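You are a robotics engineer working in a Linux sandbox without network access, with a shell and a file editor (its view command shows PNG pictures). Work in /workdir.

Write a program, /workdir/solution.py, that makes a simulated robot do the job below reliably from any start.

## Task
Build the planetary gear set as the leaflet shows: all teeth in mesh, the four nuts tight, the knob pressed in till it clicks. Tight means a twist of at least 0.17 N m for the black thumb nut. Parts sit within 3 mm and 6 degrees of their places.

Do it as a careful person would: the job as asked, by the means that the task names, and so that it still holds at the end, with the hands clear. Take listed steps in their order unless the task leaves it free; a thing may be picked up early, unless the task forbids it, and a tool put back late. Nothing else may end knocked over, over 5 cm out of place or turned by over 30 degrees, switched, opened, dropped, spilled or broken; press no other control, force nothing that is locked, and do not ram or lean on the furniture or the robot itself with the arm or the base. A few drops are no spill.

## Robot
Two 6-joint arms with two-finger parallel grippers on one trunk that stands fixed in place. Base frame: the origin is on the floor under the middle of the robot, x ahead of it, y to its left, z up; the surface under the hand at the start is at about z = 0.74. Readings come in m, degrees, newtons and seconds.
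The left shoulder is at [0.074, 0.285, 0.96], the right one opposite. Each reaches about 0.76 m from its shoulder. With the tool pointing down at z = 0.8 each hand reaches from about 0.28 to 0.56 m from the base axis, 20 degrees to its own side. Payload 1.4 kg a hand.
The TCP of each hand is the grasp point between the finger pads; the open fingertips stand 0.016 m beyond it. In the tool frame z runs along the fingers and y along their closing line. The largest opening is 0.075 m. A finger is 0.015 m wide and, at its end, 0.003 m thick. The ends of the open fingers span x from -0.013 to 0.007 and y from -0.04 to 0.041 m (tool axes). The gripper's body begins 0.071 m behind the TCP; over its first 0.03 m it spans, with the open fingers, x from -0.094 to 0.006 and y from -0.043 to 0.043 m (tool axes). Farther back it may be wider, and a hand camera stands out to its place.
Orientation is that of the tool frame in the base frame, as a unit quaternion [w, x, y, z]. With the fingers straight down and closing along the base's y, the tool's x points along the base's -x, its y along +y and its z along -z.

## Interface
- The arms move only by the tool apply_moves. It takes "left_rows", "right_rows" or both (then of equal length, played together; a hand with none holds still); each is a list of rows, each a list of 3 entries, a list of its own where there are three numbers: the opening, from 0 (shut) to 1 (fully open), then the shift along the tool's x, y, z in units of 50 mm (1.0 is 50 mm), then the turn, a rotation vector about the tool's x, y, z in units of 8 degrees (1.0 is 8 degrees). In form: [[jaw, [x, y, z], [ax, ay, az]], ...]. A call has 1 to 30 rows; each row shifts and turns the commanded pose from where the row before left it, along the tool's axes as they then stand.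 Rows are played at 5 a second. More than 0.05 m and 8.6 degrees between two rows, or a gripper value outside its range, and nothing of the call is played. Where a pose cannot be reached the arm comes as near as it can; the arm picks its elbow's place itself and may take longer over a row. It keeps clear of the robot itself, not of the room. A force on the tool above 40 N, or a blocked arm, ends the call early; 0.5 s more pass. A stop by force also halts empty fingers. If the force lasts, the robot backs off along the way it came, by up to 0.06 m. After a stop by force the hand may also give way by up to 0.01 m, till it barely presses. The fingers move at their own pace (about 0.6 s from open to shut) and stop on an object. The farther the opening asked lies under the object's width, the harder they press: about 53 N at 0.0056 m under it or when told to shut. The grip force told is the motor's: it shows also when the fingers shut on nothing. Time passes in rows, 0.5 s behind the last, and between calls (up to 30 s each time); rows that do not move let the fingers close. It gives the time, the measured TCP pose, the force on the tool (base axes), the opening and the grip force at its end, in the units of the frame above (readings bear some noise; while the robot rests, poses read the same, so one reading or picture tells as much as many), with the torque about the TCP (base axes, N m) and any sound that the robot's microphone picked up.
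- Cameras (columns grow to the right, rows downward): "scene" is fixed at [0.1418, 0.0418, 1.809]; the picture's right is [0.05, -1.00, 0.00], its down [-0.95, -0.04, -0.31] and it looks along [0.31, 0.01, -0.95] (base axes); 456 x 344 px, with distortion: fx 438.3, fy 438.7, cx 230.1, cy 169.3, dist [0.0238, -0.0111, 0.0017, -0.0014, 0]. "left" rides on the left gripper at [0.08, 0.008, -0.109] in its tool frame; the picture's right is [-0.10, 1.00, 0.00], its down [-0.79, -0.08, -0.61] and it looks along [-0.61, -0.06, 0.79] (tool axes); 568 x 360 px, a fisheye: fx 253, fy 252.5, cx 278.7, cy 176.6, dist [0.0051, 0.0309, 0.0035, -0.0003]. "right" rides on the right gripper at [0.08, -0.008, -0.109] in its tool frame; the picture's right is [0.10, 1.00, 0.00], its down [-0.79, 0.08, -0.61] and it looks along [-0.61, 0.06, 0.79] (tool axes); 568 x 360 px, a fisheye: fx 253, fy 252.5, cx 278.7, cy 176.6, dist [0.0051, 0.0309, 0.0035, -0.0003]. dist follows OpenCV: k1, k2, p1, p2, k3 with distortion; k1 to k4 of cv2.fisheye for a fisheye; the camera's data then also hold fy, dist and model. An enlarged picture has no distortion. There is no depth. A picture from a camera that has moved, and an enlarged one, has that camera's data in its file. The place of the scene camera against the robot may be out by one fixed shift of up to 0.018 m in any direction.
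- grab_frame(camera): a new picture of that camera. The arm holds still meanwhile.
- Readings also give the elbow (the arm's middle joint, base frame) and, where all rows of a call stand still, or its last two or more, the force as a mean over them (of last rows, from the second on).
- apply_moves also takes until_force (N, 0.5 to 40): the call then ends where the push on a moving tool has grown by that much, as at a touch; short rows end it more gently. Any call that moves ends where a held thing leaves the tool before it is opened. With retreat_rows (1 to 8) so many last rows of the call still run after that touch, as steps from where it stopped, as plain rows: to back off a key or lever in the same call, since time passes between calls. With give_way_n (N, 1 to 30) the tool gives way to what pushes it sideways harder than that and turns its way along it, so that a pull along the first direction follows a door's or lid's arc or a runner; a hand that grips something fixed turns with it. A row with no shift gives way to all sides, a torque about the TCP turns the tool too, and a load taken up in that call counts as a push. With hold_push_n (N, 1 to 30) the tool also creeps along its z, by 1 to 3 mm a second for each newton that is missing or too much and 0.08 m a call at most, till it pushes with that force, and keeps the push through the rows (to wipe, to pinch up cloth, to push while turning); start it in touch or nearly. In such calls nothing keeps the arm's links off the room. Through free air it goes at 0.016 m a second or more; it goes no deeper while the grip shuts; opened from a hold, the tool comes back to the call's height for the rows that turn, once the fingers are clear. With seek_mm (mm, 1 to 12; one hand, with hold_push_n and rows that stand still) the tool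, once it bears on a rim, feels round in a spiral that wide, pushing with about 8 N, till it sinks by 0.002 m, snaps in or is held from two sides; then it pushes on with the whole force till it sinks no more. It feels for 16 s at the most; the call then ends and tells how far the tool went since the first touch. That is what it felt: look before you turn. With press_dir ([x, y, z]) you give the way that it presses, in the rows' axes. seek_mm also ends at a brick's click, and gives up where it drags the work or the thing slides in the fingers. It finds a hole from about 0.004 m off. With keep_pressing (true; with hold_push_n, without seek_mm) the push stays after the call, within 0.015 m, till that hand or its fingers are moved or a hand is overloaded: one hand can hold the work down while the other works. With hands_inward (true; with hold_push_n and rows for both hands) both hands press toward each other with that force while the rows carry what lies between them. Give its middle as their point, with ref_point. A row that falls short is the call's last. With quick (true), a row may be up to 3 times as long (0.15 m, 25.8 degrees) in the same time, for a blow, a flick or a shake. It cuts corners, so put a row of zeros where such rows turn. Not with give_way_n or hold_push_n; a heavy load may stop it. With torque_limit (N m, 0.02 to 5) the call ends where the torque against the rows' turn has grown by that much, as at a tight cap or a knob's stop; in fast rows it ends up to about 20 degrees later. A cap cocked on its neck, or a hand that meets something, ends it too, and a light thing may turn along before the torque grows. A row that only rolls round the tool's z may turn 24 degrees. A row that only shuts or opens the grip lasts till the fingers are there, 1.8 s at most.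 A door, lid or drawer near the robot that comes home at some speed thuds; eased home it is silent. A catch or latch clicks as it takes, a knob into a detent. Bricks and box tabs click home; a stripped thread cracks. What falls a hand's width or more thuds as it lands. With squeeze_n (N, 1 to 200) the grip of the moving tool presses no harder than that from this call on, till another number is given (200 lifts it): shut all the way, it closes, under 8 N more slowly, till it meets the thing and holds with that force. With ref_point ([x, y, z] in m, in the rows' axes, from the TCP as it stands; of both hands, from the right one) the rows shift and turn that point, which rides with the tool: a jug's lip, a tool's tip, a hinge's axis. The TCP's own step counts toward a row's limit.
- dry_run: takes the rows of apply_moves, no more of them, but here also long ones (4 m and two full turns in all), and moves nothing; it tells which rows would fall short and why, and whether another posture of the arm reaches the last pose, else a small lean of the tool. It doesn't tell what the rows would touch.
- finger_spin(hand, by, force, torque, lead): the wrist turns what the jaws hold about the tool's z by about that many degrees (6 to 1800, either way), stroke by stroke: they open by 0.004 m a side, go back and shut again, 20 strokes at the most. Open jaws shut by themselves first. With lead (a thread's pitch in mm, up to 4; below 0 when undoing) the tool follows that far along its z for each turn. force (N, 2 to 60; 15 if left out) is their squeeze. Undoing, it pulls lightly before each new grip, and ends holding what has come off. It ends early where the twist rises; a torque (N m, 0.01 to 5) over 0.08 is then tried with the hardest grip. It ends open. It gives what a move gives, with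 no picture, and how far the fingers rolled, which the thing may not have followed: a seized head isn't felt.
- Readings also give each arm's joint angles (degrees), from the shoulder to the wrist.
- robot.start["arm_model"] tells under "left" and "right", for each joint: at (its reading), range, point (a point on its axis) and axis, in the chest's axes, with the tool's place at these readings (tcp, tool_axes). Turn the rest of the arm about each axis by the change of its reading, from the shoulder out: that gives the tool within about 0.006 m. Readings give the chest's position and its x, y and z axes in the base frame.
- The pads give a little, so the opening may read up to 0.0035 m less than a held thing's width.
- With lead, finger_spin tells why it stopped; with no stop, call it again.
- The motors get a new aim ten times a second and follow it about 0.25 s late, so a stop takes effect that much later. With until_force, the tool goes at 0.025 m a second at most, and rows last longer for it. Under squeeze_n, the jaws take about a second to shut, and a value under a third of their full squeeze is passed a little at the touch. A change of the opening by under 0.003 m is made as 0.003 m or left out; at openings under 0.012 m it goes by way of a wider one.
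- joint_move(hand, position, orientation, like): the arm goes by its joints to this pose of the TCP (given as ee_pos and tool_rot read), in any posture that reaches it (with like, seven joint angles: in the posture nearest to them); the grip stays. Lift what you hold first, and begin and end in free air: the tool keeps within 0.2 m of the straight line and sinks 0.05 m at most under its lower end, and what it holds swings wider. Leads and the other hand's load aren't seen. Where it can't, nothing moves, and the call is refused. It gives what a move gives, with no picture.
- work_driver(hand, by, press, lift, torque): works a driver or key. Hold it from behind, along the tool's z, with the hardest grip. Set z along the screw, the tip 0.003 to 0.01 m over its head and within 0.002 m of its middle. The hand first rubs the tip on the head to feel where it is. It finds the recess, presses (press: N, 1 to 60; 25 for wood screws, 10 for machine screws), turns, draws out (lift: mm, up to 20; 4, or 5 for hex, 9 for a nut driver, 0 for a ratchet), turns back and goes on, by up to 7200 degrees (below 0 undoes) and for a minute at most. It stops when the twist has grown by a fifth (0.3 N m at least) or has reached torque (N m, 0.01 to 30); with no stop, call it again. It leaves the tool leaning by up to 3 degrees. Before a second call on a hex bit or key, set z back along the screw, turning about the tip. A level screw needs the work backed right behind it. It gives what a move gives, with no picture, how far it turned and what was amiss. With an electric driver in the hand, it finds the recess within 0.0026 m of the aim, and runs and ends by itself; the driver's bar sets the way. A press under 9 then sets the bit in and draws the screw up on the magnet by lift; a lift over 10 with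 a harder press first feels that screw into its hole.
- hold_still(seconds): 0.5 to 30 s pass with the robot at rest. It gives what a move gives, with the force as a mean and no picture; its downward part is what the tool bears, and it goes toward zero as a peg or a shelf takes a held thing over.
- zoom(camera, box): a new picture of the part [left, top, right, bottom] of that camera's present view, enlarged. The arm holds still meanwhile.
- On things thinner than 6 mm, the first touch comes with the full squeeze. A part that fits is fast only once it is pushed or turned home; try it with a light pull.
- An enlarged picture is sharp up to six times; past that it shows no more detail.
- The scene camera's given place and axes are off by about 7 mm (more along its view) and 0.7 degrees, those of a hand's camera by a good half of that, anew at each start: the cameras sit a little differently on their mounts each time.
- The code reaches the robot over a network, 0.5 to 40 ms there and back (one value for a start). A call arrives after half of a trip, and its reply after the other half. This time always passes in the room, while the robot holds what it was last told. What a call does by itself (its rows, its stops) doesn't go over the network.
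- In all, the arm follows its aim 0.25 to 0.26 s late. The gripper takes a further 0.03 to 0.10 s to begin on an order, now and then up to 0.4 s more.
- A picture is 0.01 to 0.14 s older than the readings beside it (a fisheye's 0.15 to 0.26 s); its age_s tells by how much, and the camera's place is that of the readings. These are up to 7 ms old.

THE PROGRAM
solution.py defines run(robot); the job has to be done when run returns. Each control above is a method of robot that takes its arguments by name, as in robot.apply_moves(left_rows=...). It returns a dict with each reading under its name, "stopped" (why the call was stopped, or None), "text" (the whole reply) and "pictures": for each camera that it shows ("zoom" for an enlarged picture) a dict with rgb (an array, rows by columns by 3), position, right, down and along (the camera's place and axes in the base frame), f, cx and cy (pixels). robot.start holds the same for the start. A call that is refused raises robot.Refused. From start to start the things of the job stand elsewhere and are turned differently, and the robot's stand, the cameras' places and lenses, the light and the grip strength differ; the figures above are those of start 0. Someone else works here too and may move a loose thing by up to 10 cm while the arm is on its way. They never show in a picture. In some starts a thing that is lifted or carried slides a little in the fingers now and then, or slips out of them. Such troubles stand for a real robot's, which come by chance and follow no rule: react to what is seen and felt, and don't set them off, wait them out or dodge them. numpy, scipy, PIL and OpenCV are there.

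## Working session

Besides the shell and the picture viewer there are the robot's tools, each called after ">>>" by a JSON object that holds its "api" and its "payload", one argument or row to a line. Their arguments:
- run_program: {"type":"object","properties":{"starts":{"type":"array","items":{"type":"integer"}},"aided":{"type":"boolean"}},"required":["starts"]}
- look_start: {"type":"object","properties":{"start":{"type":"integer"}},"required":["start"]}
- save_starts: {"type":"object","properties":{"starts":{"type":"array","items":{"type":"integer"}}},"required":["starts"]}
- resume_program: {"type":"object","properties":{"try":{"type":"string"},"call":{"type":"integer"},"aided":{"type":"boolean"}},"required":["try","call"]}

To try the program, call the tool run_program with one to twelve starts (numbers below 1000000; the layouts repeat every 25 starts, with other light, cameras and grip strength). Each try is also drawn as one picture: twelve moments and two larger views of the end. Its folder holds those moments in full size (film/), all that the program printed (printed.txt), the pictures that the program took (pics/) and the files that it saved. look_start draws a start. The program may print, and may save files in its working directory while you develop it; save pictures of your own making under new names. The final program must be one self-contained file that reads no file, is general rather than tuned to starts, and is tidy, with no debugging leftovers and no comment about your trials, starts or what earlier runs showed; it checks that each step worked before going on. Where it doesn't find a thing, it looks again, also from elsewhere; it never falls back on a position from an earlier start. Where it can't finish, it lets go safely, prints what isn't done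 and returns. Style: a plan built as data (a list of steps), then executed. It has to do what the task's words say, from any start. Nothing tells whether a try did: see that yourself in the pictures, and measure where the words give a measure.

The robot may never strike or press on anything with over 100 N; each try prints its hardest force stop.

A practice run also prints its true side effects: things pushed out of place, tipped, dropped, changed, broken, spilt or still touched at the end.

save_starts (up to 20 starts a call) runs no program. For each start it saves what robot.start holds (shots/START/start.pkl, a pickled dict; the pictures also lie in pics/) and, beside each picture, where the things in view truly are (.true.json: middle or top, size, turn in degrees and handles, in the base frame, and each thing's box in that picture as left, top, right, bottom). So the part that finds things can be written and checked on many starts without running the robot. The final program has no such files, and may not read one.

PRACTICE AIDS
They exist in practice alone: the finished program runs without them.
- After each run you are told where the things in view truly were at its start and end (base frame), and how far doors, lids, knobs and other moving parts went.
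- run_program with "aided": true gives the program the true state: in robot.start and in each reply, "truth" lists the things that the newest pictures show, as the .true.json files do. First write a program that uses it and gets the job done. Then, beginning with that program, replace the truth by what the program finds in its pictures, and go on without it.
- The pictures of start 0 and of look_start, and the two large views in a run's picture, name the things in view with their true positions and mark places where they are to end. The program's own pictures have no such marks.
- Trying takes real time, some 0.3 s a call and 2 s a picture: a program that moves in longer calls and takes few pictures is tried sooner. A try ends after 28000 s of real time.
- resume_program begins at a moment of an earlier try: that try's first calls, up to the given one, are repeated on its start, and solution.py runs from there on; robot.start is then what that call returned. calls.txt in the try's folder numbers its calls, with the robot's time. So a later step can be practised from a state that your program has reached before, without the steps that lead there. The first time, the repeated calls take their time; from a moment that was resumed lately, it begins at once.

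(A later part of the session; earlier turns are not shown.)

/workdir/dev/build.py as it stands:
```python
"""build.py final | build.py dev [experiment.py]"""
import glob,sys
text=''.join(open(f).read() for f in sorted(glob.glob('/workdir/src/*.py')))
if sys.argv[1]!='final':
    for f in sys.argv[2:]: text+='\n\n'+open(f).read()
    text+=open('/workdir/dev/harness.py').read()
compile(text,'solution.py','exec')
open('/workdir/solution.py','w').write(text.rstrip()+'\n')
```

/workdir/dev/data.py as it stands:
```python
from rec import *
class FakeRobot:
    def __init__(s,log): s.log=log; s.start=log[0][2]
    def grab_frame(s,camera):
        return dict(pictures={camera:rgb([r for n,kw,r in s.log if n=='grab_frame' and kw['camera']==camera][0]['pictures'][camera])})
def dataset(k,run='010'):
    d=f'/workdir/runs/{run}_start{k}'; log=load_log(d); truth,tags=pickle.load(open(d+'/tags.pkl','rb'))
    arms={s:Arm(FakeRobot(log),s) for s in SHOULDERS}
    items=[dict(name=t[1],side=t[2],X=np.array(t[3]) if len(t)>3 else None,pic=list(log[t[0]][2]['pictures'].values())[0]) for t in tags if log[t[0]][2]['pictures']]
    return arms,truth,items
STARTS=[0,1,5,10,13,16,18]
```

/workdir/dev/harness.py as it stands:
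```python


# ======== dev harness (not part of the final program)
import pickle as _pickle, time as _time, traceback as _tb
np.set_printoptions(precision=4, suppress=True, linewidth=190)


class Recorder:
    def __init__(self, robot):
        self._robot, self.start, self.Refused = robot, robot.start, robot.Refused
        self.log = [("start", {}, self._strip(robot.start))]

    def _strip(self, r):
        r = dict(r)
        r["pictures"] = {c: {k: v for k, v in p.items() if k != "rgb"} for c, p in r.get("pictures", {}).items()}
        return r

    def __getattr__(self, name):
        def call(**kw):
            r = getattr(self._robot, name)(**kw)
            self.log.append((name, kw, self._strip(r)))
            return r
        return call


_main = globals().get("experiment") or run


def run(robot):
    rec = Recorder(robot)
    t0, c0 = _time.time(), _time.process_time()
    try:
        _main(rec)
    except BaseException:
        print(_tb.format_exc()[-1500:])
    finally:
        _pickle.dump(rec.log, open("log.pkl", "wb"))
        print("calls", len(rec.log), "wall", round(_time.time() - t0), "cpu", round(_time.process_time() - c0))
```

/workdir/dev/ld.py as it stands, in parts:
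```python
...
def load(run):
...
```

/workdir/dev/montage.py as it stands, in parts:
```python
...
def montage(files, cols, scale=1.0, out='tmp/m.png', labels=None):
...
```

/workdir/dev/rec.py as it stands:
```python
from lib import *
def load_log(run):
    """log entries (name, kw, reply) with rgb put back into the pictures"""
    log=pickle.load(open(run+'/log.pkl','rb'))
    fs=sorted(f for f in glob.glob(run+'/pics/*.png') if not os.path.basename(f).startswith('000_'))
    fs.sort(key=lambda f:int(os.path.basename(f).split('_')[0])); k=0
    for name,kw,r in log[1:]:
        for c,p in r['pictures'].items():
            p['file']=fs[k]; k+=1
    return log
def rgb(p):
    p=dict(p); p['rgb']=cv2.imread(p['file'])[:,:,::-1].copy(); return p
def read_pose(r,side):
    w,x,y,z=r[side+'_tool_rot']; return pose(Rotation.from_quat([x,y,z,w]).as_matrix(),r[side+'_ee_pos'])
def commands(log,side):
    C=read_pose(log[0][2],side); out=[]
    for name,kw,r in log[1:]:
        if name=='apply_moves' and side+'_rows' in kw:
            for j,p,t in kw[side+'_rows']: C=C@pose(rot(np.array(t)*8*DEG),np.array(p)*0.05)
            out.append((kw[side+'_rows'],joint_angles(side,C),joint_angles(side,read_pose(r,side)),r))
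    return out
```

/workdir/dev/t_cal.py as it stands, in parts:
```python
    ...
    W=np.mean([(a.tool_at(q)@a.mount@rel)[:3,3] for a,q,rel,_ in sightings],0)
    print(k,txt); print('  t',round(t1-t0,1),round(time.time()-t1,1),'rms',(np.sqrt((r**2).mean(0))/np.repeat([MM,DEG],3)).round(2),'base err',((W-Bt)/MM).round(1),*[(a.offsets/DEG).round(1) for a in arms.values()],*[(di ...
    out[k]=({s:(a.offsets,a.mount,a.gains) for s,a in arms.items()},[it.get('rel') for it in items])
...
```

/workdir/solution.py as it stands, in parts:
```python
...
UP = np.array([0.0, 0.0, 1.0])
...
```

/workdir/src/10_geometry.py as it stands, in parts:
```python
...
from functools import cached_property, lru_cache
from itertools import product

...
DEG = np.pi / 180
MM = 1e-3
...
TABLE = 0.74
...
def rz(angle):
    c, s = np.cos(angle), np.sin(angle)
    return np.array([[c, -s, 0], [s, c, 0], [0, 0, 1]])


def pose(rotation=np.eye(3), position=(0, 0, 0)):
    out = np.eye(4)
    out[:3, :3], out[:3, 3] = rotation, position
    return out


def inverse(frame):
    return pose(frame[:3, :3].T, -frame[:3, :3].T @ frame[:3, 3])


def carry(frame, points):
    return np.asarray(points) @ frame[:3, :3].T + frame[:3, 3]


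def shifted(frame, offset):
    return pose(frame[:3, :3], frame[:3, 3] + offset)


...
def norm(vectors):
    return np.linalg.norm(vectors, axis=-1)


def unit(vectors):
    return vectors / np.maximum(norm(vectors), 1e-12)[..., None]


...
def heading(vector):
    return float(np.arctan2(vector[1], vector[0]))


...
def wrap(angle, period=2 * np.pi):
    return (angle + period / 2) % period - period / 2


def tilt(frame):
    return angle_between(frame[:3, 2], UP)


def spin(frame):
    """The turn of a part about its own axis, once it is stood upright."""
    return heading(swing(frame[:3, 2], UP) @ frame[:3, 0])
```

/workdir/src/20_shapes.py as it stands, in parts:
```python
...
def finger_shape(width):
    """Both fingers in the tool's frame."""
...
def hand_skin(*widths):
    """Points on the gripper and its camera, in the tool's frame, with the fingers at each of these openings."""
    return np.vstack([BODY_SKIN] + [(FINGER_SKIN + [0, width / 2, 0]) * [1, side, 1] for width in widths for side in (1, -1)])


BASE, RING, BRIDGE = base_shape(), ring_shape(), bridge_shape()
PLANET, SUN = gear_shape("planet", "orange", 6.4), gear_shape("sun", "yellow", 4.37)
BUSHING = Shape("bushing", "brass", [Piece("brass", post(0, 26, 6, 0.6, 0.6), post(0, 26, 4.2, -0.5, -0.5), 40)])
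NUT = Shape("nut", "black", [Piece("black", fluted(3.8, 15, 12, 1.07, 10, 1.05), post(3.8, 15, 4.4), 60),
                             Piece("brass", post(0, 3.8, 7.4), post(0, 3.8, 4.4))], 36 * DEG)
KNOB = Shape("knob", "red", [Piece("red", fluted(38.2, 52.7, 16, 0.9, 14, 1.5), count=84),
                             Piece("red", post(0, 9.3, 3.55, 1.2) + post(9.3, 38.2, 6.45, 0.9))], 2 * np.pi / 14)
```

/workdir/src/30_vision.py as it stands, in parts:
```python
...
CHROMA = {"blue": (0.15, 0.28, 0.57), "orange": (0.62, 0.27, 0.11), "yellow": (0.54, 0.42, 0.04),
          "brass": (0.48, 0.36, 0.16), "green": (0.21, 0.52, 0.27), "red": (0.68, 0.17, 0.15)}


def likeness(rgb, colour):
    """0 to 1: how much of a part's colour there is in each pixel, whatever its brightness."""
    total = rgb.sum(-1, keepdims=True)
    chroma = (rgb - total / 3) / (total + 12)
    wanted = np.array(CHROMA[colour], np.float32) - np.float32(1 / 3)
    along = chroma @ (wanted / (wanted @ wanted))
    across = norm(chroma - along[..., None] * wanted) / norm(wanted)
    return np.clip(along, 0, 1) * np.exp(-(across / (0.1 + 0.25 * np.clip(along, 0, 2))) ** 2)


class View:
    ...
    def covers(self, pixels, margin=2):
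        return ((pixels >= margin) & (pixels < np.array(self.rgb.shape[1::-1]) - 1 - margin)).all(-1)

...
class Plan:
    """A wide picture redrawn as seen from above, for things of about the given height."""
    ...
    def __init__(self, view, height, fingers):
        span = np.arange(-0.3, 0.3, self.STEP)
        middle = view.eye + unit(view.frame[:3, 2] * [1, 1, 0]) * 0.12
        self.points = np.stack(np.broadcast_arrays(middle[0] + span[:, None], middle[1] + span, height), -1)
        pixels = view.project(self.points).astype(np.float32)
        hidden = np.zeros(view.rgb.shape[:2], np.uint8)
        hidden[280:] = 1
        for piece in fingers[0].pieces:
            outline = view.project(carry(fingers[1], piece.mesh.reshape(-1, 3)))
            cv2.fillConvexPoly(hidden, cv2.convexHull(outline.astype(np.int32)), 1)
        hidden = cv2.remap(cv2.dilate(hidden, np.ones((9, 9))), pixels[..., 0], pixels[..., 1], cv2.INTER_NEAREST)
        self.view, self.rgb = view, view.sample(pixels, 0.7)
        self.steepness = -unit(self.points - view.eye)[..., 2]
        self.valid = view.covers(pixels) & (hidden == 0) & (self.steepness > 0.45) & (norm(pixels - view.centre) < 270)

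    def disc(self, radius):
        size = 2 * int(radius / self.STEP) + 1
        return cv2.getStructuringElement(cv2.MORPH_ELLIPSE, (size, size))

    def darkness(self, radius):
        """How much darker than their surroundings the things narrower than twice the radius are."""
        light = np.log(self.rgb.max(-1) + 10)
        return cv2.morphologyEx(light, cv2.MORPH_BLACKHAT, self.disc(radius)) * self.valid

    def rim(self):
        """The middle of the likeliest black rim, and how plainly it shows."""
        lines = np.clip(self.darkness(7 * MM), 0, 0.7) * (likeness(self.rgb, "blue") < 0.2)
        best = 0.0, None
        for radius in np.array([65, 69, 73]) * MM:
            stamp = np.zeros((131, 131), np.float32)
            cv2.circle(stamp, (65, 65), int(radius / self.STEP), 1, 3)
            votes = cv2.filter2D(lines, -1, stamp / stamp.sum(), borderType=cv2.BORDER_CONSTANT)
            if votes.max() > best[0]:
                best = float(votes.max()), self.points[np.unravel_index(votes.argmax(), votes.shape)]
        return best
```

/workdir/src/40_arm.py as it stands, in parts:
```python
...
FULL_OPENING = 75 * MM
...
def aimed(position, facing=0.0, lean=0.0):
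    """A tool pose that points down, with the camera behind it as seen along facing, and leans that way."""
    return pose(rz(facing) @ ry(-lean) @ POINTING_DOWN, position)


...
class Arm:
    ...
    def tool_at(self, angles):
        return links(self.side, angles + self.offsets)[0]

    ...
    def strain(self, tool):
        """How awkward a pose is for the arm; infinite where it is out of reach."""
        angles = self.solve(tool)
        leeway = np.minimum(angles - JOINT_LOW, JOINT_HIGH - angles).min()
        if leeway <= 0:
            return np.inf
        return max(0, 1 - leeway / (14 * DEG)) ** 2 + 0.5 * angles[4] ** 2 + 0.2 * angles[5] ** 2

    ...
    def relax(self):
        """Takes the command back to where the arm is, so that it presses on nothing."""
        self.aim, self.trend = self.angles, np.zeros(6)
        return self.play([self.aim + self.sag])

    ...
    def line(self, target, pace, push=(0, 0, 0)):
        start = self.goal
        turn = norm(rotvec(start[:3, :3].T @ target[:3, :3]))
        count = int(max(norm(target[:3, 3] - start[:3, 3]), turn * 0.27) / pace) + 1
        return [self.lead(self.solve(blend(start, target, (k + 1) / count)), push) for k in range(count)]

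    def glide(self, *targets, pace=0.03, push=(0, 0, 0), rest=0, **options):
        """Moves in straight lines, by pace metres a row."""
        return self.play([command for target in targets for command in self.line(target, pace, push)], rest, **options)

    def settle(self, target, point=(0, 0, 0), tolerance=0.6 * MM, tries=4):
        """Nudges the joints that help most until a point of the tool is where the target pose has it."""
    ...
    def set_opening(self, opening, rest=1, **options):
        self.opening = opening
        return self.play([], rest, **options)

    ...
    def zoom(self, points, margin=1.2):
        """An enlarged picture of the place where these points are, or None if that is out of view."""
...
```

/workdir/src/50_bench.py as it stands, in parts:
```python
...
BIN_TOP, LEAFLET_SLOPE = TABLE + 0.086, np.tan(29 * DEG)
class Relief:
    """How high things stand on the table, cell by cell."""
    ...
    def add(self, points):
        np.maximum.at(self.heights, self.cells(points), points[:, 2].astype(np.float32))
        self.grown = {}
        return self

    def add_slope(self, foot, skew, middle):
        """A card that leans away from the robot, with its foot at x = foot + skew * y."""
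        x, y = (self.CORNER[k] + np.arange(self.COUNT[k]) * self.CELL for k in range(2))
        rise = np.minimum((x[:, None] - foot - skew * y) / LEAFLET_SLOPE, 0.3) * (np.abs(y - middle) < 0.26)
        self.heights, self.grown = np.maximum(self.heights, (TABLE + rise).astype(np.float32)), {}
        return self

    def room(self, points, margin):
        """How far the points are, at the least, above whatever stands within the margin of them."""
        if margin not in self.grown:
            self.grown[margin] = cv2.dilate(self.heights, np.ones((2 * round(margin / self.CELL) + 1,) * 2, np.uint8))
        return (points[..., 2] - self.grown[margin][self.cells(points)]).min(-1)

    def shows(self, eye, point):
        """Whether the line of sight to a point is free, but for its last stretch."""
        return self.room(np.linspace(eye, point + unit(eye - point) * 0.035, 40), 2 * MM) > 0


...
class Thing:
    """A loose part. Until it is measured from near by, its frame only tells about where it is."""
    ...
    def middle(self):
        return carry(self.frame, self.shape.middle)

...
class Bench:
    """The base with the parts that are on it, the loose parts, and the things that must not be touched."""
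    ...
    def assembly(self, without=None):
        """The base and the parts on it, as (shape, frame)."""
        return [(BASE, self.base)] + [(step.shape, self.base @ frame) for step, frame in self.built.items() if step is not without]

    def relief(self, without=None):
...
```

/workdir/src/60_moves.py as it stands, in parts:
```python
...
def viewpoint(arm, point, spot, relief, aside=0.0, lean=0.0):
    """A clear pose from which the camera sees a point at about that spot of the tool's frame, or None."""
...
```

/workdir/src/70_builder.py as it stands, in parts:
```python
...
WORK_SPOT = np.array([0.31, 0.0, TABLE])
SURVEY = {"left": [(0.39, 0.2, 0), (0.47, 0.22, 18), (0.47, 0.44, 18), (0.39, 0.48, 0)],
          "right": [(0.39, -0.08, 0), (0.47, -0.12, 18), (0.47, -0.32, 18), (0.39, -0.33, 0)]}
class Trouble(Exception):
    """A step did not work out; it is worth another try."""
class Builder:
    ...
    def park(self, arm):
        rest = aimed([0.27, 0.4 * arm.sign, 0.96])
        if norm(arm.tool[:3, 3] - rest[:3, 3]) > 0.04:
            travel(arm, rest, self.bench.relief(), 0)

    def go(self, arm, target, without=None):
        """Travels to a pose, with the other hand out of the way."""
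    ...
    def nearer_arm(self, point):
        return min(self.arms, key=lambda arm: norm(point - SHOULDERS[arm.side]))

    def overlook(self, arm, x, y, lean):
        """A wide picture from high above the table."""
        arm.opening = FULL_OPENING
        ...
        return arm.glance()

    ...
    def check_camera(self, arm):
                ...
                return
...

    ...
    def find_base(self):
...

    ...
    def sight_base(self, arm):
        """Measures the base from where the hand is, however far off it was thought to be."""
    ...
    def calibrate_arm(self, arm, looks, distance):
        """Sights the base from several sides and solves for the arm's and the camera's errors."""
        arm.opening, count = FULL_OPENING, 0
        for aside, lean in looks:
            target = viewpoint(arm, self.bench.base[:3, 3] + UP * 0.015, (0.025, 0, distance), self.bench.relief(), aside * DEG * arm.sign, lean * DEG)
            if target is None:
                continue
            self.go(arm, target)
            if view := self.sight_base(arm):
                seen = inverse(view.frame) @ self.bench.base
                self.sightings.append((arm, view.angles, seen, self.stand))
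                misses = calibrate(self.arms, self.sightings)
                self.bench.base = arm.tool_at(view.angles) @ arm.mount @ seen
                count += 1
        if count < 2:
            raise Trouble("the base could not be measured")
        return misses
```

```bash
cd /workdir && python - <<'E'
p='/workdir/src/30_vision.py'; s=open(p).read()
s=s.replace('''"red": (0.68, 0.17, 0.15)}''','''"red": (0.68, 0.17, 0.15),
          "sky": (0.264, 0.337, 0.399)}''')
s=s.replace('''        self.steepness = -unit(self.points - view.eye)[..., 2]
        self.valid = view.covers(pixels) & (hidden == 0) & (self.steepness > 0.45) & (norm(pixels - view.centre) < 270)
''','''        steep = -unit(self.points - view.eye)[..., 2] > 0.45
        self.valid = view.covers(pixels) & (hidden == 0) & steep & (norm(pixels - view.centre) < 270)
''')
a=s.index('    def rim(self):')
s=s[:a]+'''    def share(self, marks, inner, outer):
        """For each cell, the mean of the marks in the band between two radii around it."""
        size = int(outer / self.STEP) + 1
        radius = np.hypot(*np.mgrid[-size:size + 1, -size:size + 1]) * self.STEP
        stamp = ((radius >= inner) & (radius <= outer)).astype(np.float32)
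        return cv2.filter2D(np.float32(marks), -1, stamp / stamp.sum(), borderType=cv2.BORDER_CONSTANT)

    def rim(self):
        """How plainly the likeliest black rim shows, and its middle."""
        lines = np.clip(self.darkness(7 * MM), 0, 0.7) * (likeness(self.rgb, "blue") < 0.2)
        votes = np.max([self.share(lines, radius - 2.5 * MM, radius + 2.5 * MM) for radius in np.array([65, 69, 73]) * MM], 0)
        return float(votes.max()), self.points[np.unravel_index(votes.argmax(), votes.shape)]

    def spots(self, shape):
        """Where parts of this kind seem to lie on the grey table, as (votes, point)."""
        tint = np.ptp(self.rgb, axis=-1) / (self.rgb.max(-1) + 25)
        if shape.colour == "black":
            marks = np.clip((self.darkness(20 * MM) - 0.3) / 0.3, 0, 1) * (tint < 0.2)
        else:
            marks = np.clip(2 * likeness(self.rgb, shape.colour) - 0.4, 0, 1) * self.valid
        inner, outer, around = np.array(SPOT_RADII[shape]) * MM
        votes = self.share(marks, inner, outer) - 2 * self.share(marks, around, around + 5 * MM)
        votes *= self.share((tint < 0.16) | ~self.valid, around, around + 0.02) > 0.5
        peaks = (votes > 0.3) & (votes == cv2.dilate(votes, np.ones((2 * int(outer / self.STEP) + 5,) * 2)))
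        return list(zip(votes[peaks], self.points[peaks]))

    def bin_cells(self):
        """The points of the plan that the light blue bin covers."""
        marks = cv2.morphologyEx(np.uint8((likeness(self.rgb, "sky") > 0.45) & (likeness(self.rgb, "blue") < 0.45) & self.valid),
                                 cv2.MORPH_OPEN, self.disc(4 * MM))
        _, labels, stats, _ = cv2.connectedComponentsWithStats(marks)
        large = np.isin(labels, np.flatnonzero(stats[1:, 4] * self.STEP ** 2 > 0.04 ** 2) + 1)
        if large.any():
            return cv2.fillConvexPoly(np.zeros_like(marks), cv2.convexHull(np.int32(np.argwhere(large)[:, ::-1])), 1) > 0
        return large


def landmarks(views):
    """Points in the room that two of the pictures agree on."""
    sift, features, points = cv2.SIFT_create(), [], [np.zeros((0, 3))]
    for view in views:
        keys, looks = sift.detectAndCompute(np.uint8(np.clip(view.rgb.mean(-1), 0, 255)), None)
        if len(keys) > 10:
            features.append((view.eye, view.rays([key.pt for key in keys]), looks))
    for (eye, rays, looks), (other_eye, other_rays, other_looks) in combinations(features, 2):
        pairs = [(a.queryIdx, a.trainIdx) for a, b in cv2.BFMatcher().knnMatch(looks, other_looks, 2) if a.distance < 0.75 * b.distance]
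        first, second = rays[[a for a, _ in pairs]], other_rays[[b for _, b in pairs]]
        across = np.cross(first, second)
        depth = (np.cross(other_eye - eye, second) * across).sum(1) / (norm(across) ** 2 + 1e-12)
        good = (np.abs(unit(across) @ (other_eye - eye)) < 5 * MM) & (norm(across) > 0.2) & (depth > 0.1)
        points.append((eye + first * depth[:, None])[good])
    return np.vstack(points)


'''
s=s.replace('''def likeness(rgb, colour):''','''SPOT_RADII = {RING: (55, 64, 75), BRIDGE: (0, 24, 54), PLANET: (0, 16, 30), SUN: (0, 16, 30), KNOB: (0, 14, 45),
              NUT: (0, 10, 20), BUSHING: (0, 6, 20)}


def likeness(rgb, colour):''').replace('''0.399)}


SPOT''','''0.399)}
SPOT''')
open(p,'w').write(s)
p='/workdir/src/10_geometry.py'; s=open(p).read()
s=s.replace('import product','import combinations, product')
open(p,'w').write(s)
p='/workdir/src/50_bench.py'; s=open(p).read()
s=s.rstrip()+'''

    def note_furniture(self, views):
        """Finds the leaflet by the marks printed on it, and the bin by its colour. Each view comes with its fingers."""
        points = landmarks([view for view, _ in views])
        feet = points[:, 0] - (points[:, 2] - TABLE) * LEAFLET_SLOPE
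        marks = (points[:, 2] > TABLE + 0.04) & (points[:, 2] < TABLE + 0.3) & (np.abs(feet - self.base[0, 3] - 0.15) < 0.1)
        feet, sides = feet[marks], points[marks, 1]
        lines = [(foot, skew) for foot in np.arange(0.58, 0.8, 0.004) for skew in np.arange(-0.26, 0.27, 0.02)]
        foot, skew = max(lines, key=lambda line: np.exp(-((feet - line[0] - line[1] * sides) / 0.008) ** 2).sum())
        on_card = np.abs(feet - foot - skew * sides) < 0.01
        if on_card.sum() >= 12:
            self.furniture = Relief().add_slope(foot - 6 * MM, skew, np.percentile(sides[on_card], [2, 98]).mean())
        for view, fingers in views:
            low, high = Plan(view, TABLE, fingers), Plan(view, BIN_TOP, fingers)
            self.furniture.add(high.points[low.bin_cells() & high.bin_cells()])
        self.surveyed = True

    def note_parts(self, views, shapes):
        """Adds the parts of these kinds that the wide pictures show and that are not known yet."""
        for view, fingers in views:
            plan = Plan(view, TABLE + 0.016, fingers)
            taken = [(shape, frame) for shape, frame in self.assembly()[1:]]
            for shape in SPOT_RADII:
                for votes, point in plan.spots(shape):
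                    if any(other is not shape and other is not RING and norm((point - frame[:3, 3])[:2]) < other.radius + 6 * MM
                           for other, frame in taken):
                        continue
                    taken.append((shape, pose(position=point)))
                    if shape in shapes and self.may_lie_at(shape, point, view.eye):
                        self.vote(shape, point, votes)

    def may_lie_at(self, shape, point, eye):
        if not (0.17 < point[0] < 0.74 and -0.6 < point[1] < 0.72 and self.furniture.room(np.linspace(eye, point, 60), MM) > 0):
            return False
        return all(other is not shape or norm((point - frame[:3, 3])[:2]) > other.radius + 8 * MM for other, frame in self.assembly())

    def vote(self, shape, point, votes):
        for thing in self.loose:
            if thing.shape is shape and norm((thing.middle - point)[:2]) < max(16 * MM, 1.2 * shape.radius) + (shape is KNOB) * 0.02:
                thing.votes += votes
                if not thing.measured:
                    thing.frame = shifted(thing.frame, (point - thing.middle) * [1, 1, 0] * votes / thing.votes)
                return
        self.loose.append(Thing(shape, pose(position=[*point[:2], TABLE + 5 * MM]), votes))


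'''
open(p,'w').write(s)
E
cat > dev/t_spots.py <<'E'
from data import *
cal=pickle.load(open('/workdir/tmp/cal.pkl','rb'))
NAMES={'ring gear':RING,'sun gear':SUN,'cross bridge':BRIDGE,'brass bushing':BUSHING,'planet gear':PLANET,'black thumb nut':NUT}
ims=[]
for k in (0,1,5,10,13,18):
    arms,truth,items=dataset(k); b=[t for t in truth if t['name']=='gear base'][0]
    for s,a in arms.items(): a.offsets,a.mount,a.gains=cal[k][0][s]
    views=[(v:=(a:=arms[it['side']]).view(rgb(it['pic'])),(finger_shape(0.075),a.tool_at(v.angles))) for it in items if it['name']=='survey']
    B=Bench(); B.base=pose(rz(b['yaw']*DEG),[*b['centre'][:2],TABLE])
    t=time.time(); B.note_furniture(views); t1=time.time(); B.note_parts(views,list(SPOT_RADII)); print(k,round(t1-t,1),round(time.time()-t1,1),end=' | ')
    used=set()
    for t in truth:
        if t['name'] in NAMES:
            c=[(norm((th.middle-t['centre'])[:2]),i) for i,th in enumerate(B.loose) if th.shape is NAMES[t['name']]]
            d,i=min(c) if c else (1,0)
            if d<0.02: used.add(i); print(f"{NAMES[t['name']].name[:3]} {d/MM:.0f}/{B.loose[i].votes:.1f}",end=' ')
            else: print('MISSING',t['name'],t['centre'],end=' ')
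    print('\n   extra',[(th.shape.name,th.middle[:2].round(2).tolist(),round(float(th.votes),1)) for i,th in enumerate(B.loose) if i not in used])
    h=B.relief().heights; ims.append(cv2.applyColorMap(np.uint8(np.clip((cv2.dilate(h,np.ones((3,3)))-TABLE)/0.12,0,1)**0.5*255)[::-1,::-1],cv2.COLORMAP_JET))
montage(ims,3,0.36,'/workdir/tmp/m.png')
E
export OMP_NUM_THREADS=1 OPENBLAS_NUM_THREADS=1; cd dev && python t_spots.py
```

```text
0 2.8 4.7 | rin 9/1.6 sun 10/5.6 bri 14/2.5 bus 7/2.5 pla 7/4.0 bus 10/2.7 pla 8/4.0 bus 3/2.6 pla 10/3.7 bus 2/2.7 pla 10/3.0 nut 6/4.7 nut 4/1.0 nut 8/10.9 nut 11/0.4 
   extra [('planet', [0.41, 0.24], 0.9), ('nut', [0.38, 0.39], 0.4), ('nut', [0.39, 0.48], 0.5), ('nut', [0.41, 0.37], 0.4), ('nut', [0.42, 0.27], 0.9), ('nut', [0.43, 0.3], 0.4), ('nut', [0.43, 0.48], 0.4), ('nut', [0.44, 0.37], 0.3), ('planet', [0.47, 0.54], 0.4), ('knob', [0.42, 0.23], 1.3), ('nut', [0.46, 0.1], 1.0), ('nut', [0.52, 0.09], 0.4), ('nut', [0.57, 0.09], 0.4), ('nut', [0.5, -0.1], 1.6), ('nut', [0.51, 0.07], 0.8), ('nut', [0.54, -0.06], 0.7), ('nut', [0.57, -0.04], 1.0), ('nut', [0.58, 0.0], 1.0), ('bushing', [0.59, -0.11], 0.7), ('nut', [0.4, -0.2], 0.4), ('nut', [0.44, -0.27], 8.8), ('nut', [0.52, 0.15], 0.6), ('planet', [0.54, -0.18], 1.0), ('planet', [0.56, -0.23], 1.0), ('nut', [0.38, -0.21], 0.3), ('nut', [0.41, -0.46], 0.6), ('nut', [0.44, -0.29], 1.0), ('nut', [0.44, -0.17], 5.0), ('nut', [0.49, -0.28], 7.7), ('nut', [0.5, -0.45], 0.5), ('nut', [0.54, -0.45], 0.4), ('nut', [0.6, -0.45], 0.9), ('bushing', [0.47, -0.23], 1.0), ('bushing', [0.49, -0.14], 1.8), ('bushing', [0.58, -0.15], 1.8), ('nut', [0.41, -0.06], 0.3), ('nut', [0.42, -0.09], 0.5), ('nut', [0.43, -0.03], 0.3), ('nut', [0.46, -0.45], 0.4), ('nut', [0.52, -0.45], 0.3), ('nut', [0.55, -0.11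], 0.6), ('nut', [0.56, 0.01], 0.3), ('nut', [0.43, 0.04], 0.5), ('nut', [0.54, 0.04], 0.3), ('nut', [0.45, 0.14], 0.4), ('nut', [0.51, -0.26], 0.4), ('nut', [0.56, 0.04], 0.3), ('nut', [0.63, -0.1], 2.4)]
1 1.4 4.4 | rin 7/1.8 sun 3/2.0 bri 2/1.7 bus 3/1.7 pla 9/4.8 bus 4/2.7 pla 6/4.9 bus 1/4.1 pla 8/4.9 bus 4/2.6 pla 4/2.8 nut 11/3.3 nut 2/19.0 nut 8/1.0 nut 2/11.3 
   extra [('nut', [0.44, 0.4], 0.4), ('nut', [0.5, 0.26], 0.9), ('nut', [0.56, 0.22], 0.9), ('nut', [0.59, 0.2], 0.3), ('nut', [0.5, 0.05], 0.6), ('nut', [0.5, 0.6], 0.4), ('nut', [0.52, 0.09], 0.3), ('nut', [0.56, 0.1], 0.3), ('nut', [0.45, 0.44], 0.5), ('nut', [0.48, -0.07], 1.1), ('nut', [0.51, 0.03], 0.8), ('nut', [0.41, -0.27], 1.1), ('nut', [0.47, -0.26], 0.4), ('nut', [0.59, 0.18], 0.3), ('nut', [0.6, 0.14], 0.3), ('nut', [0.63, 0.04], 2.9), ('sun', [0.49, -0.6], 0.3), ('nut', [0.46, -0.16], 3.0), ('nut', [0.47, -0.28], 0.3), ('nut', [0.48, -0.29], 0.7), ('nut', [0.5, -0.28], 0.3), ('nut', [0.59, -0.24], 0.9), ('bushing', [0.52, -0.12], 0.4), ('nut', [0.46, -0.3], 1.1), ('nut', [0.5, -0.3], 0.4), ('nut', [0.53, -0.3], 0.9), ('nut', [0.56, -0.3], 0.4), ('nut', [0.61, -0.3], 0.9), ('nut', [0.65, -0.31], 0.4), ('bushing', [0.45, -0.21], 0.6), ('nut', [0.39, -0.07], 0.4), ('nut', [0.39, -0.02], 0.4), ('nut', [0.53, 0.04], 0.7), ('nut', [0.63, -0.05], 0.5), ('sun', [0.46, 0.31], 0.5), ('nut', [0.33, 0.32], 0.4), ('nut', [0.44, 0.11], 0.4), ('nut', [0.47, 0.25], 0.4), ('nut', [0.53, 0.21], 0.4)]
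5 1.5 4.6 | rin 7/2.9 sun 9/3.5 bri 5/3.7 bus 11/3.4 pla 6/7.0 bus 11/2.8 pla 3/5.0 bus 8/2.9 pla 5/3.0 bus 14/3.4 pla 8/2.6 nut 10/5.0 nut 14/0.4 nut 12/12.9 MISSING black thumb nut [0.405, -0.429, 0.748] 
   extra [('planet', [0.46, 0.23], 1.1), ('nut', [0.44, 0.27], 0.5), ('nut', [0.46, 0.3], 2.4), ('nut', [0.5, 0.36], 0.3), ('nut', [0.5, 0.47], 0.5), ('nut', [0.52, 0.43], 1.4), ('nut', [0.52, 0.35], 0.4), ('planet', [0.47, 0.53], 0.5), ('nut', [0.45, 0.1], 1.2), ('nut', [0.46, 0.07], 0.4), ('nut', [0.5, 0.53], 0.4), ('nut', [0.53, 0.43], 0.5), ('nut', [0.55, 0.1], 1.0), ('planet', [0.45, 0.26], 1.2), ('nut', [0.41, 0.42], 0.7), ('nut', [0.45, 0.42], 0.4), ('nut', [0.5, 0.08], 0.9), ('nut', [0.53, -0.05], 0.5), ('nut', [0.57, -0.02], 0.7), ('nut', [0.56, -0.08], 1.3), ('bushing', [0.43, -0.11], 0.9), ('bushing', [0.51, -0.08], 1.6), ('nut', [0.4, -0.19], 0.4), ('nut', [0.45, -0.22], 12.0), ('nut', [0.49, 0.12], 0.4), ('nut', [0.51, -0.07], 1.2), ('nut', [0.53, 0.12], 0.5), ('nut', [0.55, -0.04], 0.7), ('planet', [0.58, -0.14], 1.0), ('nut', [0.44, -0.45], 0.5), ('nut', [0.44, -0.3], 0.7), ('nut', [0.48, -0.45], 0.4), ('nut', [0.52, -0.45], 0.8), ('nut', [0.57, -0.45], 0.5), ('nut', [0.61, -0.45], 0.4), ('nut', [0.64, -0.13], 1.1), ('nut', [0.66, -0.45], 0.4), ('bushing', [0.49, -0.43], 1.4), ('nut', [0.44, -0.02], 0.4), ('nut', [0.47, -0.06], 0.3), ('nut', [0.52, -0.12], 0.4), ('nut', [0.54, -0.44], 0.4), ('nut', [0.58, -0.44], 0.3), ('nut', [0.63, -0.44], 0.4), ('nut', [0.42, 0.05], 0.5), ('nut', [0.54, 0.06], 0.4), ('nut', [0.57, 0.02], 0.3), ('nut', [0.64, -0.11], 2.3), ('sun', [0.44, 0.12], 1.0), ('nut', [0.39, 0.15], 0.4), ('nut', [0.61, -0.1], 1.5)]
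10 1.5 4.5 | rin 9/2.7 sun 7/5.9 bri 13/2.4 bus 4/3.4 pla 9/4.5 bus 1/3.5 pla 11/4.0 bus 3/2.5 pla 7/4.7 bus 1/3.4 pla 10/3.0 nut 5/13.0 nut 8/0.7 nut 4/13.0 nut 4/0.9 
   extra [('planet', [0.41, 0.35], 1.0), ('knob', [0.48, 0.61], 0.3), ('nut', [0.45, 0.43], 0.9), ('nut', [0.5, 0.33], 1.0), ('nut', [0.51, 0.5], 0.8), ('nut', [0.52, 0.39], 0.4), ('nut', [0.55, 0.4], 0.4), ('nut', [0.7, 0.28], 1.1), ('bushing', [0.48, 0.58], 0.3), ('knob', [0.52, 0.58], 1.0), ('nut', [0.42, 0.55], 0.6), ('nut', [0.51, 0.14], 1.0), ('nut', [0.52, 0.43], 0.6), ('nut', [0.56, 0.46], 0.5), ('nut', [0.58, 0.13], 0.9), ('nut', [0.62, 0.15], 0.5), ('nut', [0.41, 0.41], 0.9), ('nut', [0.46, 0.41], 0.9), ('nut', [0.47, 0.26], 0.5), ('nut', [0.48, -0.03], 2.6), ('nut', [0.52, 0.28], 0.5), ('nut', [0.58, 0.43], 0.4), ('nut', [0.48, 0.23], 0.6), ('nut', [0.5, 0.1], 1.4), ('nut', [0.52, 0.18], 0.4), ('nut', [0.53, -0.28], 10.4), ('nut', [0.63, 0.01], 0.7), ('nut', [0.64, 0.04], 0.7), ('planet', [0.48, -0.15], 1.0), ('nut', [0.42, -0.32], 1.0), ('nut', [0.44, -0.24], 0.3), ('nut', [0.46, -0.41], 0.6), ('nut', [0.57, -0.4], 1.0), ('nut', [0.69, -0.41], 0.5), ('bushing', [0.56, -0.14], 0.8), ('nut', [0.44, -0.15], 0.6), ('nut', [0.47, -0.07], 0.4), ('nut', [0.48, -0.39], 1.4), ('nut', [0.55, -0.39], 1.1), ('nut', [0.62, -0.4], 0.5), ('nut', [0.62, -0.05], 0.6), ('nut', [0.66, -0.39], 0.5), ('nut', [0.67, -0.06], 4.0), ('nut', [0.71, -0.07], 0.4), ('bushing', [0.49, -0.06], 0.9), ('nut', [0.48, -0.22], 0.3), ('nut', [0.5, 0.06], 0.5), ('nut', [0.51, -0.36], 0.5), ('nut', [0.52, -0.04], 0.7), ('nut', [0.58, -0.39], 0.4), ('nut', [0.64, 0.06], 0.3), ('nut', [0.53, -0.07], 0.4)]
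13 1.6 4.4 | rin 4/2.6 sun 3/4.9 bri 9/2.7 bus 5/4.3 pla 4/5.0 bus 5/4.3 pla 1/5.0 bus 3/4.4 pla 2/4.9 bus 5/3.0 pla 1/3.0 nut 4/4.9 nut 5/6.7 nut 11/0.5 nut 5/5.0 
   extra [('knob', [0.48, 0.63], 1.2), ('knob', [0.61, 0.2], 0.6), ('nut', [0.44, 0.35], 0.5), ('nut', [0.46, 0.19], 1.2), ('nut', [0.5, 0.41], 0.3), ('planet', [0.55, 0.62], 0.5), ('planet', [0.62, 0.18], 1.7), ('nut', [0.45, 0.59], 0.8), ('nut', [0.49, 0.04], 0.3), ('nut', [0.52, 0.17], 0.9), ('nut', [0.54, 0.04], 0.8), ('nut', [0.56, 0.19], 0.3), ('nut', [0.58, 0.07], 1.0), ('nut', [0.6, 0.2], 0.5), ('nut', [0.45, 0.45], 0.5), ('bushing', [0.54, -0.12], 0.4), ('nut', [0.57, 0.13], 0.7), ('nut', [0.6, 0.15], 1.5), ('nut', [0.63, -0.01], 4.5), ('nut', [0.43, -0.2], 1.0), ('nut', [0.44, -0.34], 0.7), ('nut', [0.54, -0.23], 0.3), ('nut', [0.46, -0.17], 0.7), ('nut', [0.46, 0.04], 0.4), ('nut', [0.47, -0.08], 0.9), ('nut', [0.49, -0.31], 1.5), ('nut', [0.5, 0.02], 0.4), ('nut', [0.52, -0.35], 0.9), ('nut', [0.56, -0.35], 0.5), ('nut', [0.62, -0.35], 0.4), ('nut', [0.63, -0.03], 0.4), ('nut', [0.66, -0.04], 0.4), ('sun', [0.5, 0.2], 0.7), ('nut', [0.39, -0.04], 0.4), ('nut', [0.43, 0.04], 0.5), ('nut', [0.47, -0.34], 0.6), ('nut', [0.49, 0.15], 0.4), ('nut', [0.53, 0.02], 0.3), ('nut', [0.54, -0.34], 0.3), ('nut', [0.56, 0.01], 0.3), ('nut', [0.43, 0.14], 0.4), ('nut', [0.44, 0.16], 0.4), ('nut', [0.55, 0.15], 0.4)]
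18 1.5 4.4 | rin 8/1.2 sun 14/2.4 bri 13/3.0 bus 4/2.6 pla 13/3.0 bus 13/2.5 pla 10/3.0 bus 2/2.5 pla 9/3.0 bus 3/3.4 pla 15/2.9 nut 8/12.0 nut 11/2.9 nut 8/6.0 nut 1/0.7 
   extra [('knob', [0.45, 0.27], 2.1), ('nut', [0.4, 0.37], 0.4), ('nut', [0.41, 0.48], 0.6), ('nut', [0.44, 0.48], 0.5), ('planet', [0.47, 0.58], 0.3), ('nut', [0.48, 0.13], 0.6), ('nut', [0.54, 0.13], 0.8), ('nut', [0.58, 0.14], 0.4), ('nut', [0.56, -0.01], 0.3), ('nut', [0.6, -0.0], 0.3), ('nut', [0.61, 0.03], 1.1), ('nut', [0.63, -0.05], 3.9), ('planet', [0.54, -0.13], 2.0), ('planet', [0.54, -0.27], 1.0), ('planet', [0.56, -0.2], 1.0), ('nut', [0.41, -0.41], 0.5), ('nut', [0.43, -0.27], 1.0), ('nut', [0.45, -0.33], 2.0), ('nut', [0.46, -0.13], 5.0), ('nut', [0.47, -0.41], 0.5), ('nut', [0.5, -0.41], 0.5), ('nut', [0.66, -0.12], 0.4), ('bushing', [0.49, -0.16], 0.8), ('bushing', [0.49, -0.12], 0.7), ('nut', [0.46, -0.17], 0.9), ('nut', [0.48, -0.4], 1.1), ('nut', [0.5, -0.06], 0.5), ('nut', [0.58, -0.21], 0.6), ('nut', [0.58, -0.4], 0.4), ('nut', [0.59, -0.06], 0.5), ('nut', [0.65, -0.21], 0.5), ('bushing', [0.57, -0.07], 0.9), ('sun', [0.44, 0.16], 1.0), ('nut', [0.45, -0.39], 0.5), ('nut', [0.45, 0.07], 0.5), ('nut', [0.46, 0.03], 0.5), ('nut', [0.5, -0.39], 0.4), ('nut', [0.54, 0.03], 0.3), ('nut', [0.54, -0.04], 0.5), ('nut', [0.62, -0.07], 4.4), ('planet', [0.57, -0.24], 1.0), ('planet', [0.57, -0.1], 2.0), ('planet', [0.6, -0.16], 1.0), ('sun', [0.47, 0.2], 1.0), ('knob', [0.47, 0.3], 0.8), ('nut', [0.62, 0.13], 0.4), ('nut', [0.64, 0.03], 0.3), ('nut', [0.65, 0.07], 0.4), ('nut', [0.66, -0.04], 0.4), ('bushing', [0.52, -0.14], 0.8), ('bushing', [0.53, -0.08], 0.9), ('bushing', [0.61, -0.05], 0.9)]
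```

View /workdir/tmp/m.png

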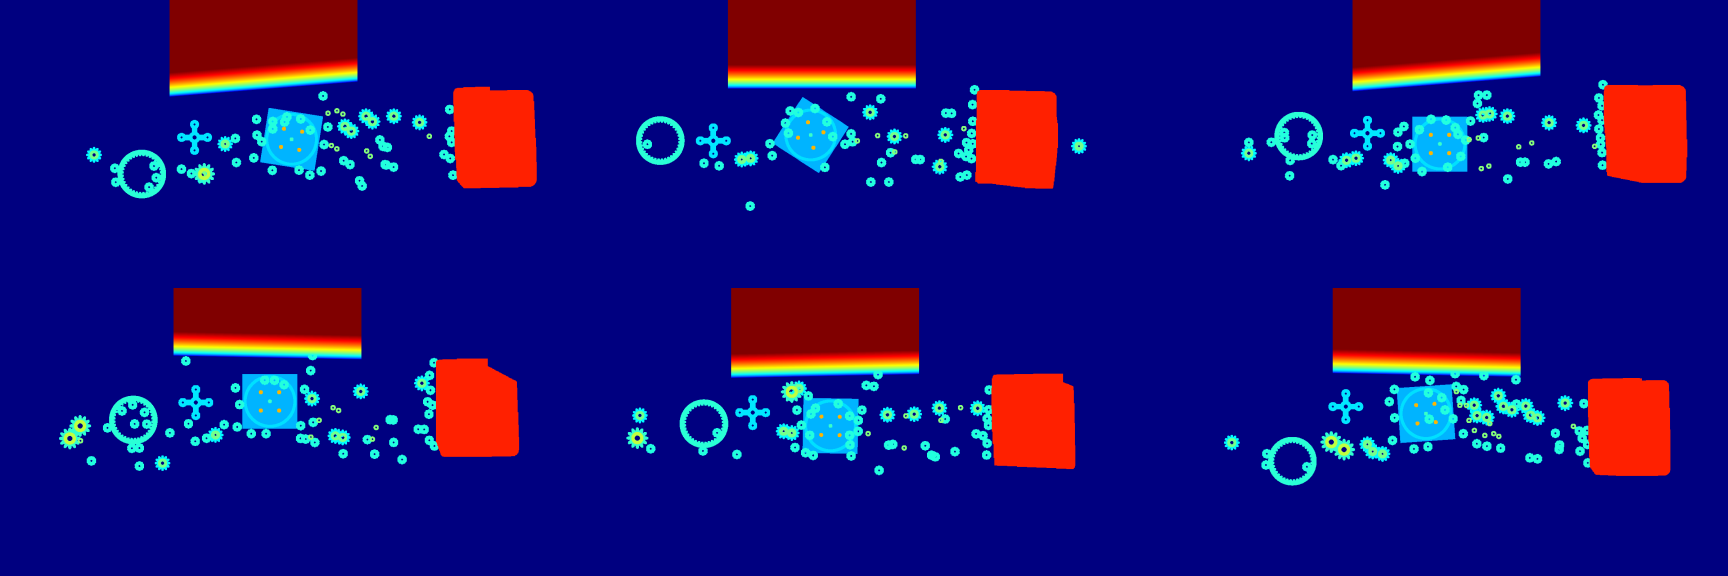

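```bash
cd /workdir && cat > src/65_grasps.py <<'E'
# ---------------------------------------------------------------- choosing a grip

@dataclass(frozen=True)
class Hold:
    """Where the pads take a part: points between them and the width in mm, and the turn between such grips."""
    centres: tuple
    width: float
    every: float = 15


HOLDS = {BASE: Hold(((-25.5, 0, 48),), 59, 90), RING: Hold(((0, 58.7, 12), (0, -58.7, 12)), 14.5),
         BRIDGE: Hold(((36, 0, 7), (-36, 0, 7)), 22, 90), PLANET: Hold(((0, 0, 20.5),), 22), SUN: Hold(((0, 0, 20.5),), 22),
         BUSHING: Hold(((0, 0, 19), (0, 0, 14)), 12), NUT: Hold(((0, 0, 10.5),), 23.5), KNOB: Hold(((0, 0, 46),), 31.5)}
ELBOW_ROOM = ((0.0, 8 * MM, 4 * MM), (0.5, 6 * MM, 2 * MM), (1.5, 3.5 * MM, 1 * MM))


@dataclass
class Grasp:
    """The tool in a part's frame, with the point between the pads, and how wide to open for it."""
    arm: Arm
    grip: np.ndarray
    centre: np.ndarray
    opening: float
    purpose: str


def free_opening(relief, tool, width, floor=TABLE):
    """A cost, and the widest opening with which the hand is clear in this pose."""
    for cost, gap, margin in ELBOW_ROOM:
        opening = min(width + 2 * gap, FULL_OPENING)
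        cloud = carry(tool, hand_skin(opening))
        if relief.room(cloud, margin) > 0.8 * MM and cloud[:, 2].min() > floor + 0.8 * MM:
            return cost, opening
    return np.inf, width


def pose_cost(arm, tool, lift):
    """How awkward it is to come down into a pose from that much higher."""
    if tool[2, 2] > -np.cos(63 * DEG) or (strain := arm.strain(tool)) == np.inf:
        return np.inf
    return (strain + arm.strain(shifted(tool, UP * lift))) / 2


def best_placing(arm, grip, width, targets, relief, lift):
    """The cheapest of the target poses of a held part, as (cost, target, opening to let go with)."""
    best = np.inf, None, width
    costs = [extra + pose_cost(arm, target @ grip, lift) for extra, target in targets]
    for index in np.argsort(costs):
        if costs[index] >= best[0]:
            break
        target = targets[index][1]
        cost, opening = free_opening(relief, target @ grip, width)
        if costs[index] + cost < best[0] and relief.room(carry(target @ grip, hand_skin(width)), 1 * MM) > 0.5 * MM:
            best = costs[index] + cost, target, opening
    return best


def choose_grasp(arms, thing, purposes, bench, without):
    """The cheapest way to take a part for one of the purposes: {name: (cost, target poses, lift, most lean)}."""
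    hold, crowded, cleared = HOLDS[thing.shape], bench.relief(), bench.relief(without)
    width, floor, options = hold.width * MM, thing.bottom, []
    level = heading(thing.frame[2, :2]) if hold.every < 90 and tilt(thing.frame) > 2 * DEG else 0.0
    for arm, centre, turn, lean in product(arms, hold.centres, np.arange(0, 360, hold.every), np.arange(-90, 91, 7.5)):
        grip = pose(rz(level + turn * DEG)) @ aimed(np.array(centre) * MM, 0, lean * DEG)
        if (cost := pose_cost(arm, thing.frame @ grip, 0.035)) < np.inf:
            options.append((cost + abs(lean) / 25 + 3 * abs((thing.frame @ grip)[2, 1]), arm, centre, lean, grip))
    placings, best, least = {}, None, np.inf
    for first_cost, arm, centre, lean, centred in sorted(options, key=lambda option: option[0]):
        for depth in (6.5, 5, 3.5, 2):
            grip = centred @ pose(position=[1 * MM, 0, (depth - 16) * MM])
            tool, cost = thing.frame @ grip, first_cost + 0.25 * (6.5 - depth)
            if cost >= least:
                break
            tightness, opening = free_opening(crowded, tool, width, floor)
            cost += tightness + 1.5 * (not crowded.shows(carry(shifted(tool, UP * 0.03), arm.mount[:3, 3]), thing.middle))
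            if cost >= least or cleared.room(carry(tool, hand_skin(width, (width + opening) / 2)), 1 * MM) < 0.5 * MM:
                continue
            for name, (extra, targets, lift, most_lean) in purposes.items():
                if cost + extra < least and abs(lean) <= most_lean:
                    key = name, arm.side, centre, lean, depth, name == "aside" and round(heading(grip[:3, 1]), 2)
                    if key not in placings:
                        placings[key] = best_placing(arm, grip, width, targets, cleared, lift)[0]
                    if cost + extra + placings[key] < least:
                        least = cost + extra + placings[key]
                        best = Grasp(arm, grip, np.array(centre) * MM, opening, name)
    return best


E
cat >> src/70_builder.py <<'E'
    def survey(self, spots=SURVEY):
        views = [(self.overlook(arm, *spot), arm.fingers()) for arm in self.arms for spot in spots[arm.side]]
        self.bench.note_furniture(views)
        return views

    # ---- taking and letting go

    def take_hold(self, thing, grasp, measure):
        """Closes the fingers on a part, after a last look from just above it."""
        arm, width = grasp.arm, HOLDS[thing.shape].width * MM
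        lift = max(0.02, 10 * MM - self.bench.relief().room(carry(thing.frame @ grasp.grip, hand_skin(width)), 3 * MM))
        arm.opening = grasp.opening
        self.go(arm, shifted(thing.frame @ grasp.grip, UP * lift))
        measure(arm, thing)
        tool = thing.frame @ grasp.grip
        arm.glide(shifted(tool, UP * lift * 0.7), tool, pace=0.009, rest=1)
        arm.settle(tool, UP * 0.01, 0.9 * MM, 2)
        in_hand = inverse(arm.tool) @ thing.frame
        arm.set_opening(0, squeeze_n=200)
        if abs(arm.width - width + 0.5 * MM) > 2.5 * MM:
            self.let_go(arm, grasp.opening, lift)
            raise Trouble(f"the {thing.shape.name} was not gripped")
        arm.held = Thing(thing.shape, shifted(in_hand, [0, -carry(in_hand, grasp.centre)[1], 0]))

    def let_go(self, arm, opening, lift):
        arm.relax()
        arm.set_opening(opening, 2)
        arm.held = None
        arm.glide(shifted(arm.goal, UP * lift), pace=0.01)

    def pull_base(self):
        """Draws the base by two studs to where both hands reach it from above."""
        def measure(arm, thing):
            if not self.sight_base(arm):
                raise Trouble("the base is not where it was")
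            thing.frame = self.bench.base

        bench, arm = self.bench, self.nearer_arm(self.bench.base[:3, 3])
        base = Thing(BASE, bench.base)
        targets = [(0, pose(rz(k * BASE.period), WORK_SPOT)) for k in range(4)]
        grasp = choose_grasp([arm], base, {"pull": (0, targets, 0.03, 45)}, bench, BASE)
        if grasp is None:
            raise Trouble("the base is out of reach")
        self.take_hold(base, grasp, measure)
        start, grip = arm.tool @ arm.held.frame, inverse(arm.held.frame)
        drawn = shifted(start, [WORK_SPOT[0] - 0.01 - start[0, 3], 0, 0])
        squared = pose(rz(-wrap(spin(start), BASE.period)) @ start[:3, :3], [*WORK_SPOT[:2], start[2, 3]])
        for target in (drawn, squared):
            arm.glide(target @ grip, pace=0.012, push=3 * unit((target @ grip - arm.goal)[:3, 3]), rest=1)
        bench.base = arm.tool @ arm.held.frame
        self.stand += 1
        self.let_go(arm, FULL_OPENING, 0.03)


E
cat > exp/e3.py <<'E'
NAMES={'ring gear':RING,'sun gear':SUN,'cross bridge':BRIDGE,'brass bushing':BUSHING,'planet gear':PLANET,'black thumb nut':NUT}
def experiment(robot):
    truth=robot.start['truth']; truth=truth['things'] if isinstance(truth,dict) else truth
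    b=Builder(robot); bench=b.bench; data=[]
    def rep(m): return (np.sqrt((m**2).mean(0))/np.repeat([MM,DEG],3)).round(2)
    def keep(name,arm,view,*more): data.append((name,arm.side,view.angles,len(robot.log)-1,arm.width)+more)
    for a in b.arms: b.park(a)
    for a in b.arms: b.check_camera(a)
    b.find_base()
    first=b.nearer_arm(bench.base[:3,3])
    for a in sorted(b.arms,key=lambda a:a is not first): m=b.calibrate_arm(a,[(0,10),(-35,25),(35,0)],0.15)
    Bt=np.array([t for t in truth if t['name']=='gear base'][0]['centre'])
    print('cal1',len(m),rep(m),'base err',((bench.base[:3,3]-Bt)[:2]/MM).round(1))
    views=[]
    for a in b.arms:
        for spot in SURVEY[a.side]:
            v=b.overlook(a,*spot); views.append((v,a.fingers())); keep('survey',a,v)
    bench.note_furniture(views); base0=bench.base
    bench.note_parts(views,[KNOB]); bench.loose=sorted([t for t in bench.loose if t.middle[1]<0.6],key=lambda t:-t.votes)[:1]
    bench.loose+=[Thing(NAMES[t['name']],pose(position=[*t['centre'][:2],0.746])) for t in truth if t['name'] in NAMES]
    b.pull_base(); print('pulled',bench.base[:3,3],round(spin(bench.base)/DEG))
    for a in b.arms: m=b.calibrate_arm(a,[(0,0),(-50,20),(0,35),(50,10),(20,-20)],0.12)
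    print('cal2',len(m),rep(m),bench.base[:3,3],*[(a.offsets/DEG).round(1) for a in b.arms])
    for a in b.arms:
        for th in sorted([t for t in bench.loose if (t.middle[1]>Bt[1])==(a.side=='left')],key=lambda t:abs(t.middle[1])):
            big=th.shape.size>0.08
            for aside in (0,45):
                T=viewpoint(a,th.middle,(0.02,0,0.11) if big else (0,0,0.07),bench.relief(),aside*DEG*a.sign)
                if T is None: print('no view',th.shape.name); continue
                b.go(a,T); r=max(th.shape.size/2+0.012,0.026)
                v=a.zoom(th.middle+r*np.r_[np.eye(3),-np.eye(3)],1.0); keep(th.shape.name,a,v,th.middle)
        b.park(a)
    _pickle.dump((truth,data,{a.side:(a.offsets,a.mount,a.gains) for a in b.arms},base0,bench.base),open('tags.pkl','wb'))
    print('sag',*[(a.sag/DEG).round(2) for a in b.arms],'short',sum('out of reach' in e[2]['text'] for e in robot.log[1:]))
E
python - <<'E'
p='/workdir/src/70_builder.py'; s=open(p).read()
s=s.replace("        return misses\n\n\n","        return misses\n\n")
open(p,'w').write(s)
E
echo 'def run(robot):
    pass' > src/90_run.py; python dev/build.py dev exp/e3.py
```

```text
(no output)
```

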